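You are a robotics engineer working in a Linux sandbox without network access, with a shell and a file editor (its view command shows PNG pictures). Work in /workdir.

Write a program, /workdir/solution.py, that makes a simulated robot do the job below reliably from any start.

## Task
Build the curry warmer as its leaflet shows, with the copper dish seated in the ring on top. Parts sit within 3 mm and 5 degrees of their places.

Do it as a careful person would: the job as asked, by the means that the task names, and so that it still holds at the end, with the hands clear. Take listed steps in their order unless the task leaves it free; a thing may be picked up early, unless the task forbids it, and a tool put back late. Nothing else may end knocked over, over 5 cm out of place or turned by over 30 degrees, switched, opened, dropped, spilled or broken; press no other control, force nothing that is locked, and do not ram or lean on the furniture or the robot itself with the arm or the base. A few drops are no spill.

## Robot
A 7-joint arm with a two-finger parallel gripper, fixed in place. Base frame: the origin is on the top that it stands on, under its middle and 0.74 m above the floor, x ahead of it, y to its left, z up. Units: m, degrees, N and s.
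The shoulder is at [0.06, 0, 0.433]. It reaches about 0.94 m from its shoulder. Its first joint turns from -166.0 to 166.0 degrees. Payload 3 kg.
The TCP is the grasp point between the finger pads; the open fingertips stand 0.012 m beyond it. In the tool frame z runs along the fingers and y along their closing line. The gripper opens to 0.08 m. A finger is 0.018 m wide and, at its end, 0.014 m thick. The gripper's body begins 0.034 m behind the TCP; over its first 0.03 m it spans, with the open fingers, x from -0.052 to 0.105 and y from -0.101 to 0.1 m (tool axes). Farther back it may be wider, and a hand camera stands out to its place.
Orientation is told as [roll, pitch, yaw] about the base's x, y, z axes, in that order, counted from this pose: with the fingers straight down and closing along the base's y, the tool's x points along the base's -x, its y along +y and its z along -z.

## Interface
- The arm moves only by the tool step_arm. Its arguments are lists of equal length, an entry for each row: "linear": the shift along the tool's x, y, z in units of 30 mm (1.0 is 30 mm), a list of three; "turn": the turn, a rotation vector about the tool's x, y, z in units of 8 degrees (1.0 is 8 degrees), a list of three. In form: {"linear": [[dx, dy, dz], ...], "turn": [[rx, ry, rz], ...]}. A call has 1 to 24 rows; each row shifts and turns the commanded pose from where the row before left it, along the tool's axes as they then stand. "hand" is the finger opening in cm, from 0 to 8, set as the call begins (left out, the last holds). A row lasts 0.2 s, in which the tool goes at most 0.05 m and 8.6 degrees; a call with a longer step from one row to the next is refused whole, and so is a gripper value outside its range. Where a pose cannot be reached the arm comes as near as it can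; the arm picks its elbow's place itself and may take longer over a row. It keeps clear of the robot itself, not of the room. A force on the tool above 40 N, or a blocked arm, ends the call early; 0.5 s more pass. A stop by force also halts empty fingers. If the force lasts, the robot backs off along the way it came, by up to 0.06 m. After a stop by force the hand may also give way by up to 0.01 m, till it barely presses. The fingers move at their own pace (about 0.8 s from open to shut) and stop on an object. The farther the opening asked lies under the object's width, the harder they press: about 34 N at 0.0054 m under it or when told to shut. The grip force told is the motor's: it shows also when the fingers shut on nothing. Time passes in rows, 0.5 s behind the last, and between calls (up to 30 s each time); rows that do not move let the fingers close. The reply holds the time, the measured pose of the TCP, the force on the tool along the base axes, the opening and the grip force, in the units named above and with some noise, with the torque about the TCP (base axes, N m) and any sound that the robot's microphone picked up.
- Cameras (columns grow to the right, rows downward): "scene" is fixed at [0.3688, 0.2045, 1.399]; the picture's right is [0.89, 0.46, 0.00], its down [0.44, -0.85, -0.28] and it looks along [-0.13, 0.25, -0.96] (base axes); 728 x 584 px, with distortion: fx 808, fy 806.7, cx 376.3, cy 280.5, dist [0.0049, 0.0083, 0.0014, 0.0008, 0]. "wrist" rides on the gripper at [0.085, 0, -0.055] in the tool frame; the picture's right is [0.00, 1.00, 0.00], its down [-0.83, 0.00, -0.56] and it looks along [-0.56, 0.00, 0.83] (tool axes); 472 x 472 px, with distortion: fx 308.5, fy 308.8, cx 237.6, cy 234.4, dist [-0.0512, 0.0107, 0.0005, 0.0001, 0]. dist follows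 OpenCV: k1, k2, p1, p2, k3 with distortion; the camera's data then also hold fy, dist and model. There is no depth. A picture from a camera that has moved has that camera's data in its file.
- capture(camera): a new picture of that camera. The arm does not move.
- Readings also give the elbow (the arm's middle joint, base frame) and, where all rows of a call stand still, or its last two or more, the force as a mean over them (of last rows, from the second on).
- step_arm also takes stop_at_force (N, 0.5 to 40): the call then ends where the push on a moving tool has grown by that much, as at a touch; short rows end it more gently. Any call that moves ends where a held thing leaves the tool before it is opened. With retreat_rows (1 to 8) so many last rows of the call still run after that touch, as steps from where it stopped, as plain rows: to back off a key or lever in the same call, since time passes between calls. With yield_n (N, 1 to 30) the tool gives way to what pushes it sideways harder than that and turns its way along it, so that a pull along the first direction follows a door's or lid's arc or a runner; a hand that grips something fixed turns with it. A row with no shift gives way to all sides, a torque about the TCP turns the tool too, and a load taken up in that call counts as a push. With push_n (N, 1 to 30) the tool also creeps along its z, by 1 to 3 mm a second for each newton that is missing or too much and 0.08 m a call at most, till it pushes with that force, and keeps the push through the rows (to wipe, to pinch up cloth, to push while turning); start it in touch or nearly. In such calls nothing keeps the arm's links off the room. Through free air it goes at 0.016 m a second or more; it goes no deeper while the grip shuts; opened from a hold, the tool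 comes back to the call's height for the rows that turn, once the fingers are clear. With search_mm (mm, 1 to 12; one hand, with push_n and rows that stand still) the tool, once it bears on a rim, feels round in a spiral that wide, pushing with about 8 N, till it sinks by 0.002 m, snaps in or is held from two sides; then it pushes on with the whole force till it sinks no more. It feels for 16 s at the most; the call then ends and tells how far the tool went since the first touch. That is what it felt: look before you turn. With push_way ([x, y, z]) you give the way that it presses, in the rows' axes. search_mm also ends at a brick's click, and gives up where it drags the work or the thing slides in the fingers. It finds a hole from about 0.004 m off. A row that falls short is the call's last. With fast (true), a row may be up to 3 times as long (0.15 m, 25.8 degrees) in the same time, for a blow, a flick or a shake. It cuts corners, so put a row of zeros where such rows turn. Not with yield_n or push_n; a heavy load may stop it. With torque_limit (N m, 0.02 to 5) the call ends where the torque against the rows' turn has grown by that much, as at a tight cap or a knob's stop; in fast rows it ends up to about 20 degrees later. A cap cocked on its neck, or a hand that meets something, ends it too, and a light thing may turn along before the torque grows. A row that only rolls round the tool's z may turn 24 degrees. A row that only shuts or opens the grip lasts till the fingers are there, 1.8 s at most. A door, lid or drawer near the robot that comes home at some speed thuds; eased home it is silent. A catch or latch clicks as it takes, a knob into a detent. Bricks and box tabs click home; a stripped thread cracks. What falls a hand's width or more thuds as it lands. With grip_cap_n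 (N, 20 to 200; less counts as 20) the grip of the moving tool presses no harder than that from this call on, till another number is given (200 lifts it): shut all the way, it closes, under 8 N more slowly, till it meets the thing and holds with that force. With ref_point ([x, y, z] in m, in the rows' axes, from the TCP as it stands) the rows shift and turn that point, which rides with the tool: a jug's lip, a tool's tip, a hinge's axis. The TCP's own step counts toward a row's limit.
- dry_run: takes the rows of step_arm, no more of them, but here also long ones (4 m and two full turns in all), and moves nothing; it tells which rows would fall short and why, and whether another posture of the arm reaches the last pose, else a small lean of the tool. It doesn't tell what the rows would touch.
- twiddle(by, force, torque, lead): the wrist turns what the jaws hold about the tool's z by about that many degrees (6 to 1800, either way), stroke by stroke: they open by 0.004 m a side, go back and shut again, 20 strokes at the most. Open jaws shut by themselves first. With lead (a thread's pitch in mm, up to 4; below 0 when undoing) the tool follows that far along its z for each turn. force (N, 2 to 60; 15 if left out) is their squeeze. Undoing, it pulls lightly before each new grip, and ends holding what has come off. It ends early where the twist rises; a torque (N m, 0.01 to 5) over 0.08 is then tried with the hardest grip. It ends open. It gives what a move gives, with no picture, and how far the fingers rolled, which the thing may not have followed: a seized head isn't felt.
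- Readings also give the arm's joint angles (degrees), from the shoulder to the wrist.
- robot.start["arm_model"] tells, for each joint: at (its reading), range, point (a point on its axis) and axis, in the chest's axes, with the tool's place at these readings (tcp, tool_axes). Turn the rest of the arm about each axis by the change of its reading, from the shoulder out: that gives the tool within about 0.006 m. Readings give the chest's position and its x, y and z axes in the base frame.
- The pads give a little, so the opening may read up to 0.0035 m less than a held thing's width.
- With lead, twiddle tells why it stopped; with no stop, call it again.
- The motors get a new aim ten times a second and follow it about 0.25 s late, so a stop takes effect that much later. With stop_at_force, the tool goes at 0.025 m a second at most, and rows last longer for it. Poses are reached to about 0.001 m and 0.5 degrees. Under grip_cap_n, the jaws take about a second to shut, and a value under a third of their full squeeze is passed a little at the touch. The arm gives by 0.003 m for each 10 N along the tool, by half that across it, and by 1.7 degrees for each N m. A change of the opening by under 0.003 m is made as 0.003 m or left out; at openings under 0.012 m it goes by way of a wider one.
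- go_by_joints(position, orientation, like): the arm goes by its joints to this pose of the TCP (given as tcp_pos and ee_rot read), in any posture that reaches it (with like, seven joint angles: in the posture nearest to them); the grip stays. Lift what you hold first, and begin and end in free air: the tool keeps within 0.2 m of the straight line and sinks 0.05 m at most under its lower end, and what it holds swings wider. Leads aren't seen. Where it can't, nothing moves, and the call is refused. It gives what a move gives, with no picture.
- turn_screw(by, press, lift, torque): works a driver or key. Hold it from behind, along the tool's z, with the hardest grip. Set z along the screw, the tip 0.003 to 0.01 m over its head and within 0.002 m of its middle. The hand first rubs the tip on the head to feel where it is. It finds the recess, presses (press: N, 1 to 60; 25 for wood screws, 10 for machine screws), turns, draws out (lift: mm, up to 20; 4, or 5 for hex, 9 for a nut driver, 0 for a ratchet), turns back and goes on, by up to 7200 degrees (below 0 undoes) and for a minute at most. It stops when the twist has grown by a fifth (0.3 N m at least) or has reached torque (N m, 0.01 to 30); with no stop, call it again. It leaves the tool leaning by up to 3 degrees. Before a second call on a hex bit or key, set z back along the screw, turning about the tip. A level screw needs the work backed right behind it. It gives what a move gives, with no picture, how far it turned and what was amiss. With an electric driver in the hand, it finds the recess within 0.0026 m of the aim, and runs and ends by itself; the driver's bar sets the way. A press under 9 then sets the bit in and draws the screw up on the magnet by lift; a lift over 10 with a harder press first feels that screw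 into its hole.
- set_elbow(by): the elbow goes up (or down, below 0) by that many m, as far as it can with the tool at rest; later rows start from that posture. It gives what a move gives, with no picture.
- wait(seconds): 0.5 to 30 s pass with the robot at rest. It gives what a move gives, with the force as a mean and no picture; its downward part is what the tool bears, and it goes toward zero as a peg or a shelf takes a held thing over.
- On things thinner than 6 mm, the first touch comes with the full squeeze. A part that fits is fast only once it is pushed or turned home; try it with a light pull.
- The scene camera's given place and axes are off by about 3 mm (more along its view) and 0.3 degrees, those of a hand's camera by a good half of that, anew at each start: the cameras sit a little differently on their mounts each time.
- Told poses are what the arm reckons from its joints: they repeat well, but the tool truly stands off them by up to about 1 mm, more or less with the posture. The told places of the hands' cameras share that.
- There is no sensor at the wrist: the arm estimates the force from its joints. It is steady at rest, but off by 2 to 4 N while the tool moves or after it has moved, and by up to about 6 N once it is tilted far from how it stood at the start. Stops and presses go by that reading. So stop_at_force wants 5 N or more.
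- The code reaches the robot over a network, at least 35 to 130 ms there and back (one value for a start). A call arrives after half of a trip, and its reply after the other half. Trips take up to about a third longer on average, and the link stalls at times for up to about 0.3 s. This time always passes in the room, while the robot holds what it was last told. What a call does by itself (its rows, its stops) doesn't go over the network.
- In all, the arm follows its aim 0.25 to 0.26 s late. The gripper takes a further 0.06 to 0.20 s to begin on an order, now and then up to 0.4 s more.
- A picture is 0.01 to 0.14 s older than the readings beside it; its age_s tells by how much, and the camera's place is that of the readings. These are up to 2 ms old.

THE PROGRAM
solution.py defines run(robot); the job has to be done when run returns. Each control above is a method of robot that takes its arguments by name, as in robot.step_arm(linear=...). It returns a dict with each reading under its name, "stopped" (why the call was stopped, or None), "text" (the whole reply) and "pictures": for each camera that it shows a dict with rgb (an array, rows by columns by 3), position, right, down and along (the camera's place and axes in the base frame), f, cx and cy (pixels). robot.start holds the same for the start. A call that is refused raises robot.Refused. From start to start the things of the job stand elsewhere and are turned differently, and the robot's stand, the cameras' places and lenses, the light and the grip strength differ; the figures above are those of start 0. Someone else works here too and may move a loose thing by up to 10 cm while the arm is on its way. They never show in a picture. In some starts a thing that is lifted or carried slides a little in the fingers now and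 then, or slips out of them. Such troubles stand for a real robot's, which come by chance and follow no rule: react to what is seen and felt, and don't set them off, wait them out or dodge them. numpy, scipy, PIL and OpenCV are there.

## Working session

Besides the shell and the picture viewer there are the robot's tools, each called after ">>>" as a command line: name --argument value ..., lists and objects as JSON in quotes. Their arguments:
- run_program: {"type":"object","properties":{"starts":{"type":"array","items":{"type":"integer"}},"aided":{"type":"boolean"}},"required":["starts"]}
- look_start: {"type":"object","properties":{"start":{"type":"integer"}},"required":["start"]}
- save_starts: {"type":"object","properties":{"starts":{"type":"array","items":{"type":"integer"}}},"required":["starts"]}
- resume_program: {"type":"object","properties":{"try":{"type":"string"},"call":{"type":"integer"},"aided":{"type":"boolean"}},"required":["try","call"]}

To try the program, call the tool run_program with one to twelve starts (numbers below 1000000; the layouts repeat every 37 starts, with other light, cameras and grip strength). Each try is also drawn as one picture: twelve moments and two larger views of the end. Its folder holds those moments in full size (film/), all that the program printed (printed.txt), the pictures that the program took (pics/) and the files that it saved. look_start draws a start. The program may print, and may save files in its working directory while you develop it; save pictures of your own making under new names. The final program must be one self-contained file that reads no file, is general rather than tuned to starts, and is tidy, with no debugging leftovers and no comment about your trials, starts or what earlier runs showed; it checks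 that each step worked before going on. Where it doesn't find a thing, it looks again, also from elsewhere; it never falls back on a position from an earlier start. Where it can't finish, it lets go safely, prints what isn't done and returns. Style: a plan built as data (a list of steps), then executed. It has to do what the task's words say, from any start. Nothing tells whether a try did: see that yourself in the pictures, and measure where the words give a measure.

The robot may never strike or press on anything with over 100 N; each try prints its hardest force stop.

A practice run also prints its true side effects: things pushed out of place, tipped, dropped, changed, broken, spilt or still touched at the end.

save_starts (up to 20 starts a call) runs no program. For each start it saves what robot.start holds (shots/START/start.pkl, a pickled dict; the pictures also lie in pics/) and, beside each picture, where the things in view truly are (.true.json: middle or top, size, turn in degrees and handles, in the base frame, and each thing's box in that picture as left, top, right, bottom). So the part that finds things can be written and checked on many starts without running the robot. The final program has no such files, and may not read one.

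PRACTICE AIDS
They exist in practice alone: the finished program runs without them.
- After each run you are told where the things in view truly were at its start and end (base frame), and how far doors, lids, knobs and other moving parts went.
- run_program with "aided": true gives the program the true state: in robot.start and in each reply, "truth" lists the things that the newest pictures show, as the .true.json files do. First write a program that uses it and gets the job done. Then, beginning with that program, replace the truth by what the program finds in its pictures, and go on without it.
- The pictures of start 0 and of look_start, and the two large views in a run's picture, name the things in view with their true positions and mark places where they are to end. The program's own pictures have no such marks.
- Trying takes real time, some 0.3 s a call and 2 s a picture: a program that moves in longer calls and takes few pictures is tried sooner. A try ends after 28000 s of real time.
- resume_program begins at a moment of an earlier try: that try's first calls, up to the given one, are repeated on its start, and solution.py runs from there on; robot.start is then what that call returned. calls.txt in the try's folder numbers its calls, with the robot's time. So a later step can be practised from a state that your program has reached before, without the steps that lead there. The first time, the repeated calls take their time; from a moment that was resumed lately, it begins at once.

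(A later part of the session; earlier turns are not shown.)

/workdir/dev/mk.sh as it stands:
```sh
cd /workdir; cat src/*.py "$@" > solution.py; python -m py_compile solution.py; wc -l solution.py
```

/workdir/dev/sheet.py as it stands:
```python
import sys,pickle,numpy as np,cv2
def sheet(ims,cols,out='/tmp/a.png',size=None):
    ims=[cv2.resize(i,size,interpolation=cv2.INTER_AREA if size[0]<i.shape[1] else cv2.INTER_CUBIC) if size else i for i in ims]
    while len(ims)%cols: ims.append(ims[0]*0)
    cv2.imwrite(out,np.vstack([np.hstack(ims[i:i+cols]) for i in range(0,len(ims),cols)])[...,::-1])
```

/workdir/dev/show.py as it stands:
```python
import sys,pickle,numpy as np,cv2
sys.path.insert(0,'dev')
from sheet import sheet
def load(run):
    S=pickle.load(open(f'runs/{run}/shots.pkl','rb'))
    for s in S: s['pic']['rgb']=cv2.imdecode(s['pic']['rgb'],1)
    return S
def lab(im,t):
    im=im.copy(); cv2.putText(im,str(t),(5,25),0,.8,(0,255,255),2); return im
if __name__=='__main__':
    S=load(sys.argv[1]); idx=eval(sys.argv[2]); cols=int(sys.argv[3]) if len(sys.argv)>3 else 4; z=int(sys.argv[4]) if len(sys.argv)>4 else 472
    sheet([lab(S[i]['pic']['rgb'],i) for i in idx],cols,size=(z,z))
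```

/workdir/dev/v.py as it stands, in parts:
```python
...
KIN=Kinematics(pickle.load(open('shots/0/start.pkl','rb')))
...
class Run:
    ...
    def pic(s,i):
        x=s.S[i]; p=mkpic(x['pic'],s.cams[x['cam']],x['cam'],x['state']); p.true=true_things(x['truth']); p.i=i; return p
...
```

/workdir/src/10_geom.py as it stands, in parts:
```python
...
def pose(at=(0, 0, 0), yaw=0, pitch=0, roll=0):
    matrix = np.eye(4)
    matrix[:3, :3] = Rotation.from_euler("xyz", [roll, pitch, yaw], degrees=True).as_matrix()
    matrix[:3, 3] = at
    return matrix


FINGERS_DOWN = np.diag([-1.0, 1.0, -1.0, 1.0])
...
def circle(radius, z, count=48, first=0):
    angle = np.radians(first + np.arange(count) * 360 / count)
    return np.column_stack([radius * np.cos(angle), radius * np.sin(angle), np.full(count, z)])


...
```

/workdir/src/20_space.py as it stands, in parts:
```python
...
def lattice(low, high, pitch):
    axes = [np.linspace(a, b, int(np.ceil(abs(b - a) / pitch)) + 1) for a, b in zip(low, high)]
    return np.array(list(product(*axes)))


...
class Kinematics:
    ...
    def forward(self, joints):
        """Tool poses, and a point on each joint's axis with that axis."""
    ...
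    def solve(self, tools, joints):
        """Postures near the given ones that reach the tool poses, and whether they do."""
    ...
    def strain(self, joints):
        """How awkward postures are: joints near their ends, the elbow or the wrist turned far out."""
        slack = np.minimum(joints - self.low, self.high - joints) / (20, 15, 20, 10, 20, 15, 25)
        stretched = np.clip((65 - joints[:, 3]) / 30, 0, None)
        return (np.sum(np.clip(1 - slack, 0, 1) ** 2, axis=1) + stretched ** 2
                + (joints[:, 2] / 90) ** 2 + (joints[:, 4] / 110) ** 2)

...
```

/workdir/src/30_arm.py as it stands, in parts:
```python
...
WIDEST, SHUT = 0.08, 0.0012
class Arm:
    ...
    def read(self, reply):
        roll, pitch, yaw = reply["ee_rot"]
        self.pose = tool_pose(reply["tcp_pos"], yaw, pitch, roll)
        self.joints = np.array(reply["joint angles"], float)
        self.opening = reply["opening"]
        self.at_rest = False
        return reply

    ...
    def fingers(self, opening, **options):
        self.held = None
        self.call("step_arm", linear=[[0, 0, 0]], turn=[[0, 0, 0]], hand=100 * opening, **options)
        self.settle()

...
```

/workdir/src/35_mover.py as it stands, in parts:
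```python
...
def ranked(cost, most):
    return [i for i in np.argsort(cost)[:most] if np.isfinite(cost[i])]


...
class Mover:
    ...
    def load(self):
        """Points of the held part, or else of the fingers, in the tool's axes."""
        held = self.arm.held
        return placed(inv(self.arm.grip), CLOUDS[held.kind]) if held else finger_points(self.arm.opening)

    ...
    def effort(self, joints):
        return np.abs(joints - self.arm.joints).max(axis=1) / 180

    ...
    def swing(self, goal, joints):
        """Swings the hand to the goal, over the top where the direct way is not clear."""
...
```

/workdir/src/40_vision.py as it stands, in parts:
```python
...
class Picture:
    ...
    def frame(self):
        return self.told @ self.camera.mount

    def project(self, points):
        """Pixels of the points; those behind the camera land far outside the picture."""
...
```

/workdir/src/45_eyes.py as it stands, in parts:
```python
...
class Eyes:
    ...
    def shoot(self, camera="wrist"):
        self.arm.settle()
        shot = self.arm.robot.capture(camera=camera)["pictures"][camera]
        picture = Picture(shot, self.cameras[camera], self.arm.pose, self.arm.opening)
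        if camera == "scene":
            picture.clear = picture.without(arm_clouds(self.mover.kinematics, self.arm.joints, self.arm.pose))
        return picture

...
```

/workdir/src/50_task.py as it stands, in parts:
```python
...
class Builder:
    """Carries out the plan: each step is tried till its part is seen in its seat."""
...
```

>>> run_program --starts '[72,383,448]' --aided true

```text
start 72: the program ran to its end; ended at 183 s after 1754 calls; force stops 0; side effects: none; picture: runs/018_start72/film.png
truly, at the start (base frame, m): warmer base middle [0.226, 0.466, 0.009], turned -24.0 degrees; brass post middle [0.028, 0.294, 0.047], turned 10.0 degrees; brass post middle [0.072, 0.301, 0.047], turned 10.0 degrees; brass post middle [0.115, 0.309, 0.047], turned 10.0 degrees; brass post middle [0.159, 0.316, 0.047], turned 10.0 degrees; red tealight middle [0.067, 0.642, 0.008], turned -42.0 degrees; red tealight middle [0.049, 0.565, 0.008], turned 69.0 degrees; top ring middle [-0.031, 0.416, 0.018], turned 41.0 degrees; copper curry dish middle [0.326, 0.725, 0.032], turned 175.0 degrees; ring rest middle [-0.031, 0.416, 0.007], turned 41.0 degrees; bridge bar middle [-0.201, 0.209, 0.018], turned 45.0 degrees; red crank middle [-0.238, 0.25, 0.025], turned 45.0 degrees; post holder middle [0.093, 0.305, 0.009], turned 10.0 degrees; mill parts rest middle [-0.24, 0.248, 0.007], turned 45.0 degrees
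truly, at the end (base frame, m): warmer base middle [0.226, 0.466, 0.009], turned -24.0 degrees; brass post middle [0.028, 0.294, 0.047], turned 10.0 degrees; brass post middle [0.072, 0.301, 0.047], turned 10.0 degrees; brass post middle [0.115, 0.309, 0.047], turned 10.0 degrees; brass post middle [0.159, 0.316, 0.047], turned 10.0 degrees; red tealight middle [0.067, 0.642, 0.008], turned -42.0 degrees; red tealight middle [0.049, 0.565, 0.008], turned 69.0 degrees; top ring middle [-0.031, 0.416, 0.018], turned 41.0 degrees; copper curry dish middle [0.326, 0.725, 0.032], turned 175.0 degrees
survey: a pose was out of reach
survey: the base is not to be seen
survey: the base is not to be seen
survey: the base is not to be seen
survey: the base is not to be seen
survey: the base is not to be seen
survey: the base is not to be seen
survey: the base is not to be seen
Not done:  (survey failed 8 times).

start 383: the program ran to its end; ended at 182 s after 1445 calls; force stops 0; side effects: none; picture: runs/018_start383/film.png
truly, at the start (base frame, m): warmer base middle [0.336, 0.458, 0.009], turned -3.0 degrees; brass post middle [0.085, 0.249, 0.047], turned 35.0 degrees; brass post middle [0.121, 0.275, 0.047], turned 35.0 degrees; brass post middle [0.156, 0.3, 0.047], turned 35.0 degrees; brass post middle [0.192, 0.326, 0.047], turned 35.0 degrees; red tealight middle [0.111, 0.562, 0.008], turned -79.0 degrees; red tealight middle [0.159, 0.509, 0.008], turned -55.0 degrees; top ring middle [-0.014, 0.447, 0.018], turned 54.0 degrees; copper curry dish middle [0.246, 0.711, 0.032], turned 52.0 degrees; bridge bar middle [-0.166, 0.244, 0.018], turned 45.0 degrees; red crank middle [-0.203, 0.285, 0.025], turned 45.0 degrees; mill parts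 rest middle [-0.205, 0.283, 0.007], turned 45.0 degrees; mill drawer middle [-0.051, 0.176, 0.018], turned 45.0 degrees; ring rest middle [-0.014, 0.447, 0.007], turned 54.0 degrees; post holder middle [0.138, 0.287, 0.009], turned 35.0 degrees; mill case middle [-0.293, 0.039, 0.063], turned 45.0 degrees
truly, at the end (base frame, m): warmer base middle [0.336, 0.458, 0.009], turned -3.0 degrees; brass post middle [0.085, 0.249, 0.047], turned 35.0 degrees; brass post middle [0.121, 0.275, 0.047], turned 35.0 degrees; brass post middle [0.156, 0.3, 0.047], turned 35.0 degrees; brass post middle [0.192, 0.326, 0.047], turned 35.0 degrees; red tealight middle [0.111, 0.562, 0.008], turned -79.0 degrees; red tealight middle [0.159, 0.509, 0.008], turned -55.0 degrees; top ring middle [-0.014, 0.447, 0.018], turned 54.0 degrees; copper curry dish middle [0.246, 0.711, 0.032], turned 52.0 degrees
survey: the base is not to be seen
survey: the base is not to be seen
survey: the base is not to be seen
survey: the base is not to be seen
survey: the base is not to be seen
survey: the base is not to be seen
survey: the base is not to be seen
survey: the base is not to be seen
Not done:  (survey failed 8 times).

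start 448: the program ran to its end; ended at 271 s after 1723 calls; force stops 0; side effects: none; picture: runs/018_start448/film.png
truly, at the start (base frame, m): warmer base middle [0.202, 0.513, 0.009], turned 14.0 degrees; brass post middle [0.033, 0.265, 0.047], turned 42.0 degrees; brass post middle [0.066, 0.294, 0.047], turned 42.0 degrees; brass post middle [0.099, 0.323, 0.047], turned 42.0 degrees; brass post middle [0.132, 0.353, 0.047], turned 42.0 degrees; red tealight middle [-0.026, 0.364, 0.008], turned 164.0 degrees; red tealight middle [-0.008, 0.573, 0.008], turned -174.0 degrees; top ring middle [-0.117, 0.462, 0.018], turned 49.0 degrees; copper curry dish middle [0.327, 0.752, 0.032], turned -33.0 degrees; ring rest middle [-0.117, 0.462, 0.007], turned 49.0 degrees; mill drawer middle [-0.121, 0.176, 0.018], turned 45.0 degrees; bridge bar middle [-0.237, 0.244, 0.018], turned 45.0 degrees; post holder middle [0.082, 0.309, 0.009], turned 42.0 degrees; mill parts rest middle [-0.276, 0.283, 0.007], turned 45.0 degrees
truly, at the end (base frame, m): warmer base middle [0.202, 0.513, 0.009], turned 14.0 degrees; brass post middle [0.033, 0.265, 0.047], turned 42.0 degrees; brass post middle [0.066, 0.294, 0.047], turned 42.0 degrees; brass post middle [0.099, 0.323, 0.047], turned 42.0 degrees; brass post middle [0.132, 0.353, 0.047], turned 42.0 degrees; red tealight middle [-0.026, 0.364, 0.008], turned 164.0 degrees; red tealight middle [-0.008, 0.573, 0.008], turned -174.0 degrees; top ring middle [-0.117, 0.462, 0.018], turned 49.0 degrees; copper curry dish middle [0.327, 0.752, 0.032], turned -33.0 degrees
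survey: the base is not to be seen
survey: the base is not to be seen
survey: the base is not to be seen
survey: the base is not to be seen
survey: the base is not to be seen
survey: the base is not to be seen
survey: the base is not to be seen
survey: the base is not to be seen
Not done:  (survey failed 8 times).
```

```bash
cd /workdir && for s in 72 383 448; do grep -v PIC runs/016_start$s/log.txt | head -12 | cut -c1-190; done
```

```text
grep: runs/016_start72/log.txt: No such file or directory
grep: runs/016_start383/log.txt: No such file or directory
grep: runs/016_start448/log.txt: No such file or directory
```

```bash
cd /workdir && for s in 72 383 448; do grep -v 'PIC\|REFUSED\|likely' runs/018_start$s/log.txt | head -7 | cut -c1-200; grep step_arm runs/018_start$s/log.txt | tail -1 | cut -c1-160; done; python - <<'E'
import cv2,glob,numpy as np
ims=[cv2.imread(sorted(glob.glob(f'/workdir/runs/018_start{s}/film/*'))[k]) for s in (72,383) for k in (0,-1)]
cv2.imwrite('/tmp/a.png',np.vstack([np.hstack(ims[:2]),np.hstack(ims[2:])]))
E
```

```text
  #3 step_arm 1 {'hand': 8.0} [-0.0836, 0.3252, 0.3082] [0.0, 0.0, 0.0] F [0.0, 0.0, 0.3] 0.0801 0.0 [50, -51, 68, 158, 55, 62, 74] 2.0  
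  #6 dry would fall short: row 2 (row 2: the arm would meet the robot's body; short by 0.012 m and 0.0 degrees; another posture of the arm reaches the last pos
  #7 dry every row is in reach
  #8 step_arm 4  [-0.0269, 0.3018, 0.3164] [0.0, 0.0, 0.0] F [-0.4, 0.4, -2.9] 0.0801 0.0 [38, -84, 71, 162, 70, 90, 55] 5.5  {'out of reach, approached as far as the arm can': "row 4 (row 4: the arm 
  #9 step_arm 1 {'hand': 8.0} [-0.0268, 0.3017, 0.3164] [0.0, 0.0, 0.0] F [-0.3, 0.3, -2.9] 0.0801 0.0 [38, -84, 71, 162, 70, 90, 55] 6.2  
  #11 step_arm 3  [-0.0269, 0.3014, 0.362] [0.0, 0.0, 0.0] F [1.0, -0.4, -2.8] 0.0801 0.0 [35, -86, 63, 158, 63, 96, 54] 8.5  
  #12 step_arm 1 {'hand': 8.0} [-0.0269, 0.3014, 0.3618] [0.0, 0.0, 0.0] F [1.1, -0.5, -2.9] 0.0801 0.0 [35, -86, 63, 158, 63, 96, 54] 9.2  
  #1746 step_arm 4  [-0.0272, 0.3016, 0.58] [0.0, 0.0, 0.0] F [1.3, 0.0, -3.2] 0.0801 0.0 [22, -76, 39, 131, 42, 114, 54] 182.2  {'out of reach, approached as f
  #3 step_arm 1 {'hand': 8.0} [-0.0907, 0.3236, 0.2508] [0.0, -0.1, 0.0] F [0.0, 0.0, 0.0] 0.0799 0.0 [44, -47, 82, 158, 64, 54, 71] 2.0  
  #6 dry every row is in reach
  #7 step_arm 4  [-0.0253, 0.2961, 0.2609] [0.0, 0.1, 0.0] F [-0.2, -1.8, -1.1] 0.0799 0.1 [39, -86, 82, 165, 81, 88, 54] 5.6  
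  #55 step_arm 1 {'hand': 8.0} [-0.0257, 0.2963, 0.2608] [0.0, -0.1, 0.0] F [-0.2, -1.9, -1.2] 0.0799 0.0 [39, -86, 82, 165, 81, 88, 54] 16.8  
  #57 step_arm 3  [-0.0257, 0.2967, 0.3059] [0.0, -0.1, 0.0] F [-0.5, -0.1, -2.3] 0.0799 0.1 [38, -89, 73, 163, 73, 94, 54] 19.0  
  #58 step_arm 1 {'hand': 8.0} [-0.0258, 0.2967, 0.3055] [0.0, -0.1, 0.0] F [-0.7, 0.3, -2.3] 0.0799 0.1 [38, -89, 73, 163, 73, 94, 54] 19.8  
  #60 step_arm 1 {'hand': 8.0} [-0.0258, 0.2967, 0.3055] [0.0, -0.1, 0.0] F [-0.6, 0.1, -2.2] 0.0799 0.0 [38, -89, 73, 163, 73, 94, 54] 21.6  
  #1437 step_arm 4  [-0.0265, 0.2963, 0.5952] [0.0, -0.1, -0.1] F [2.8, -1.4, -1.5] 0.0799 0.0 [21, -76, 37, 129, 41, 117, 53] 181.9  {'out of reach, approached
  #3 step_arm 1 {'hand': 8.0} [-0.0821, 0.3259, 0.2499] [0.0, 0.2, 0.1] F [-0.2, 0.1, -0.1] 0.0799 0.1 [42, -49, 82, 158, 66, 55, 68] 2.1  
  #6 dry every row is in reach
  #7 step_arm 4  [-0.0176, 0.2994, 0.2599] [0.0, 0.2, 0.2] F [-0.8, 0.3, 0.1] 0.0799 0.1 [36, -91, 83, 164, 84, 93, 52] 5.9  
  #9 dry would fall short: row 1, 2 (row 1: the arm would meet the robot's body; short by 0.034 m and 0.0 degrees; no clear posture reaches the last pose from 
  #14 dry would fall short: row 1, 2 (row 1: the arm would meet the robot's body; short by 0.034 m and 0.0 degrees; no clear posture reaches the last pose from 
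  #17 dry would fall short: row 1, 2 (row 1: the arm would meet the robot's body; short by 0.034 m and 0.0 degrees; no clear posture reaches the last pose from 
  #20 dry would fall short: row 1, 2 (row 1: the arm would meet the robot's body; short by 0.034 m and 0.0 degrees; no clear posture reaches the last pose from 
  #1715 step_arm 4  [-0.0172, 0.2989, 0.53] [0.0, 0.1, 0.2] F [-0.1, 0.0, -1.0] 0.0799 0.1 [22, -81, 42, 139, 45, 112, 50] 270.2  {'out of reach, approached as 
```

View /tmp/a.png

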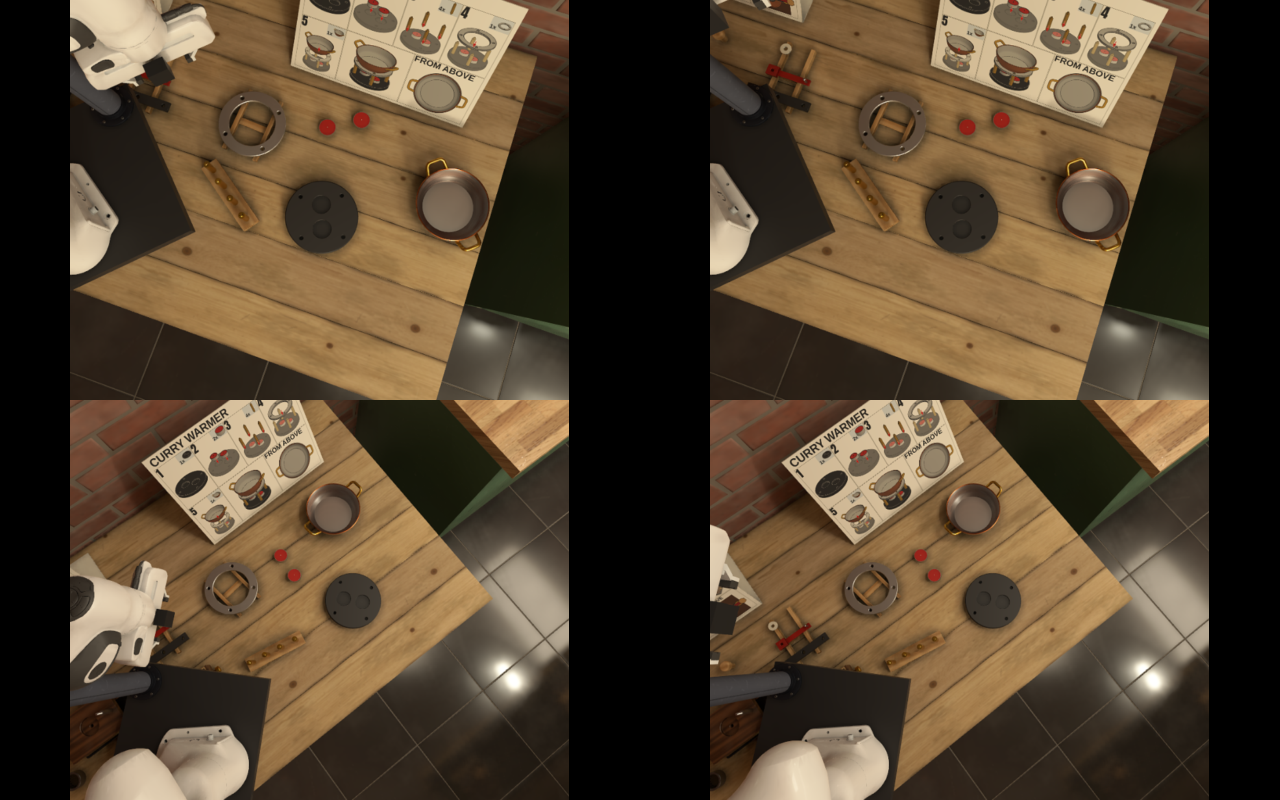

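```bash
cd /workdir && grep -m1 '#6 dry' runs/018_start72/log.txt; grep -m2 'out of reach' runs/018_start72/log.txt | cut -c130-400; python - <<'E'
exec(open('dev/v.py').read())
np.set_printoptions(precision=3)
for j in ([50,-51,68,158,55,62,74],[38,-84,71,162,70,90,55],[44,-47,82,158,64,54,71],[36,-91,83,164,84,93,52],[22,-76,39,131,42,114,54],[99,-10,15,144,3,46,111]):
    T,p,a=KIN.forward(np.array([j],float)); print(j,'elbow',p[0,3],'wrist',p[0,5],'ax',a[0,5],'tcp',T[0,:3,3])
st=pickle.load(open('shots/383/start.pkl','rb')); print(st['elbow'],st['arm_model']['range'],st['text'][:900])
E
```

```text
  #6 dry would fall short: row 2 (row 2: the arm would meet the robot's body; short by 0.012 m and 0.0 degrees; another posture of the arm reaches the last pos
ut of reach, approached as far as the arm can': "row 4 (row 4: the arm would meet the robot's body; short by 0.009 m and 0.0 degrees)"}
.9  {'out of reach, approached as far as the arm can': "row 4 (row 4: the arm would meet the robot's body; short by 0.007 m and 0.0 degrees)"}
[50, -51, 68, 158, 55, 62, 74] elbow [-0.144 -0.124  0.656] wrist [-0.105  0.241  0.515] ax [-0.957  0.289  0.001] tcp [-0.08   0.324  0.308]
[38, -84, 71, 162, 70, 90, 55] elbow [-0.234 -0.13   0.493] wrist [-0.077  0.229  0.521] ax [-0.819  0.574 -0.002] tcp [-0.026  0.301  0.314]
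[44, -47, 82, 158, 64, 54, 71] elbow [-0.158 -0.096  0.657] wrist [-0.123  0.24   0.458] ax [-0.949  0.316 -0.003] tcp [-0.095  0.322  0.25 ]
[36, -91, 83, 164, 84, 93, 52] elbow [-0.244 -0.119  0.437] wrist [-0.072  0.232  0.466] ax [-0.787  0.617  0.008] tcp [-0.019  0.302  0.259]
[22, -76, 39, 131, 42, 114, 54] elbow [-0.229 -0.061  0.572] wrist [-0.08   0.233  0.785] ax [-0.803  0.597 -0.001] tcp [-0.027  0.304  0.578]
[99, -10, 15, 144, 3, 46, 111] elbow [0.035 0.02  0.758] wrist [-0.09   0.328  0.549] ax [-0.929 -0.369 -0.008] tcp [-0.121  0.409  0.341]
[-0.1581, -0.0969, 0.6562] [[-164.0, 164.0], [-99.0, 99.0], [-164.0, 164.0], [6.0, 174.0], [-164.0, 164.0], [-33.0, 179.0], [-209.0, 119.0]] time_s: 0.0
tcp_pos: [-0.0906, 0.3236, 0.2508]
ee_rot: [0.0, -0.1, 0.0]
contact_force: [0.0, 0.0, 0.0]
ft_torque: [0.0, 0.0, 0.0]
opening: 0.0799
grasp_force: 0.1
joint angles: [43.9, -47.4, 81.8, 158.3, 64.4, 53.8, 70.8]
elbow: [-0.1581, -0.0969, 0.6562]
chest position: [0.0001, -0.0, 0.4329]
chest axes: [[1.0, -0.0002, 0.0], [0.0002, 1.0, 0.0], [0.0, 0.0, 1.0]]
```

View /workdir/runs/018_start448/film.png

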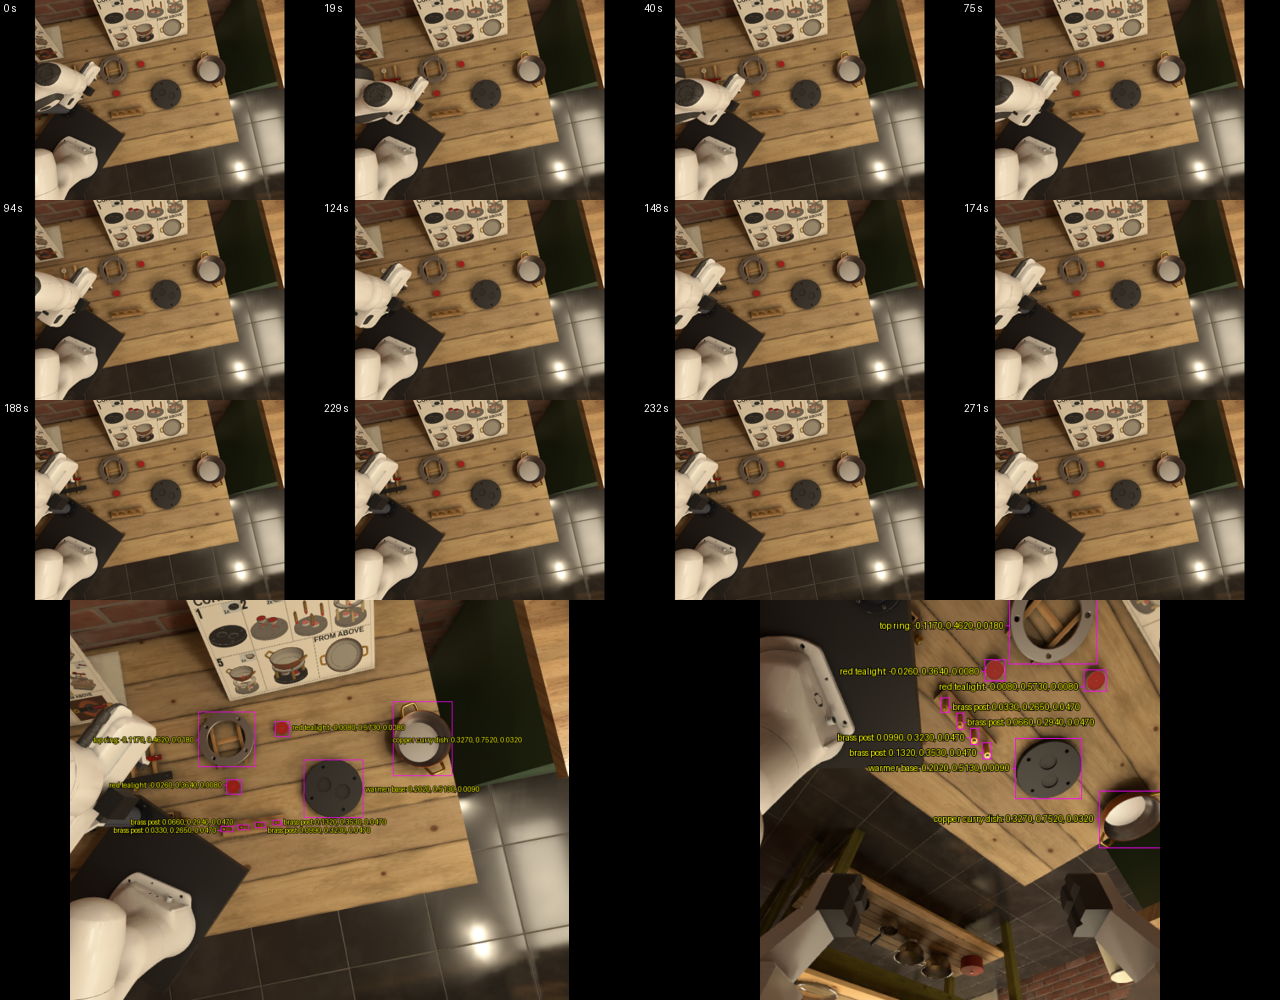

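```bash
cd /workdir && python - <<'E'
exec(open('dev/v.py').read())
ims=[]
def ov(p):
    im=p.rgb.copy()
    im=np.clip(255*(im/255.)**.6,0,255).astype(np.uint8)
    for pts,c in [(circle(.05,.1,40)+(-.155,.175,0),(0,255,255)),(lattice((-.155,.175,.1),(-.155,.175,1.2),.02),(255,255,0)),(np.vstack([lattice((-.196,.216,.1),(.156,.216,.1),.01),lattice((.156,-.136,.1),(.156,.216,.1),.01),lattice((-.196,-.136,.1),(-.196,.216,.1),.01)]),(0,255,0))]:
        for q in p.project(pts):
            if np.abs(q).max()<1e4: cv2.circle(im,(int(q[0]),int(q[1])),1,c,-1)
    return im
R=Run('018_start72'); ims+=[ov(R.pic(0)),ov(R.pic(1)),ov(R.pic(len(R)-1))]; print(R.pic(0).frame[:3,3])
for n in (383,448):
    R=Run(f'018_start{n}'); ims+=[ov(R.pic(0)),ov(R.pic(1)),ov(R.pic(len(R)-1))]; print(R.pic(0).frame[:3,3])
sheet(ims,3,size=(500,430))
E
```

```text
[0.34 0.43 1.07]
[0.28 0.29 1.04]
[0.25 0.42 1.05]
```

View /tmp/a.png

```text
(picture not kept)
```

```bash
cd /workdir && cat > dev/look_pole.py <<'E'
def _build(s):
    s.arm.fingers(WIDEST)
    for at,yaw,pitch in [((.42,.25,.45),200,110),((.42,.25,.6),195,140),((.25,.5,.5),230,120),((.25,.5,.7),230,150)]:
        def rot(r): return pose(at,yaw)@pose(pitch=-pitch+56+34-34)@pose(yaw=r)@FINGERS_DOWN
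        tools=np.array([pose(at,yaw+dy)@pose(pitch=-(pitch-20))@pose(yaw=r)@pose(pitch=34)@FINGERS_DOWN for r in range(0,360,30) for dy in (0,)])
        rng=np.random.default_rng(0); T=np.tile(tools,(30,1,1)); K=s.mover.kinematics
        j,ok=K.solve(T,np.c_[rng.uniform(-20,100,len(T)),rng.uniform(-10,60,len(T)),rng.uniform(-60,60,len(T)),rng.uniform(30,130,len(T)),rng.uniform(-160,160,len(T)),rng.uniform(-20,60,len(T)),rng.uniform(-200,110,len(T))])
        for i in ranked(np.where(ok,K.strain(j)+s.mover.effort(j),np.inf),15):
            try: s.arm.swing(T[i],j[i]); s.eyes.shoot(); break
            except Trouble as e: pass
Builder.build=_build
E
sh dev/mk.sh dev/hooks.py dev/look_pole.py
```

```text
1615 solution.py
```

>>> run_program --starts '[35]' --aided true

```text
start 35: the program ran to its end; ended at 21 s after 18 calls; force stops 0; side effects: none; picture: runs/019_start35/film.png
truly, at the start (base frame, m): warmer base middle [0.226, 0.466, 0.009], turned -24.0 degrees; brass post middle [0.028, 0.294, 0.047], turned 10.0 degrees; brass post middle [0.072, 0.301, 0.047], turned 10.0 degrees; brass post middle [0.115, 0.309, 0.047], turned 10.0 degrees; brass post middle [0.159, 0.316, 0.047], turned 10.0 degrees; red tealight middle [0.067, 0.642, 0.008], turned -42.0 degrees; red tealight middle [0.049, 0.565, 0.008], turned 69.0 degrees; top ring middle [-0.031, 0.416, 0.018], turned 41.0 degrees; copper curry dish middle [0.326, 0.725, 0.032], turned 175.0 degrees; post holder middle [0.093, 0.305, 0.009], turned 10.0 degrees; ring rest middle [-0.031, 0.416, 0.007], turned 41.0 degrees
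truly, at the end (base frame, m): brass post middle [0.028, 0.294, 0.047], turned 10.0 degrees; brass post middle [0.072, 0.301, 0.047], turned 10.0 degrees; top ring middle [-0.031, 0.416, 0.018], turned 41.0 degrees; copper curry dish middle [0.326, 0.725, 0.032], turned 175.0 degrees
```

```bash
cd /workdir && d=$(ls -t runs | head -1); grep -v REFUSED runs/$d/log.txt | cut -c1-150; python dev/show.py $d "[3,4,5,6]" 2 600
```

```text
  #0 PIC 0 scene __init__
  #0 PIC 1 wrist __init__
  #2 PIC 2 scene __init__/__init__
  #3 step_arm 1 {'hand': 8.0} [0.1376, 0.3745, 0.3406] [0.1, 0.2, -0.2] F [0.2, -0.1, 0.0] 0.08 0.1 [77, -21, 1, 156, 1, 46, 78] 2.0  
  #5 go_by_joints   [0.4198, 0.2494, 0.4501] [-133.8, 45.7, -123.5] F [1.2, 0.8, 4.0] 0.08 0.0 [41, 47, -28, 87, 49, 171, 56] 6.8  
  #7 PIC 3 wrist _build
  #8 go_by_joints   [0.4199, 0.2499, 0.5999] [-2.6, -85.9, -162.4] F [1.6, 1.2, 1.1] 0.08 0.1 [14, 30, 15, 70, 35, 161, -138] 13.3  
  #10 PIC 4 wrist _build
  #11 go_by_joints   [0.249, 0.5002, 0.5002] [-56.2, -53.5, -85.4] F [2.5, 0.5, 1.2] 0.08 0.1 [40, 42, 28, 63, 28, 137, -163] 16.0  
  #13 PIC 5 wrist _build
  #14 go_by_joints   [0.2503, 0.5, 0.7007] [-115.5, -42.6, -52.9] F [0.9, 1.4, 1.5] 0.08 0.1 [31, 34, 28, 74, 86, 142, -134] 19.4  
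  #16 PIC 6 wrist _build
real time 16.1342 cpu 0.7533
  #17 PIC 7 wrist 
  #18 PIC 8 scene 
```

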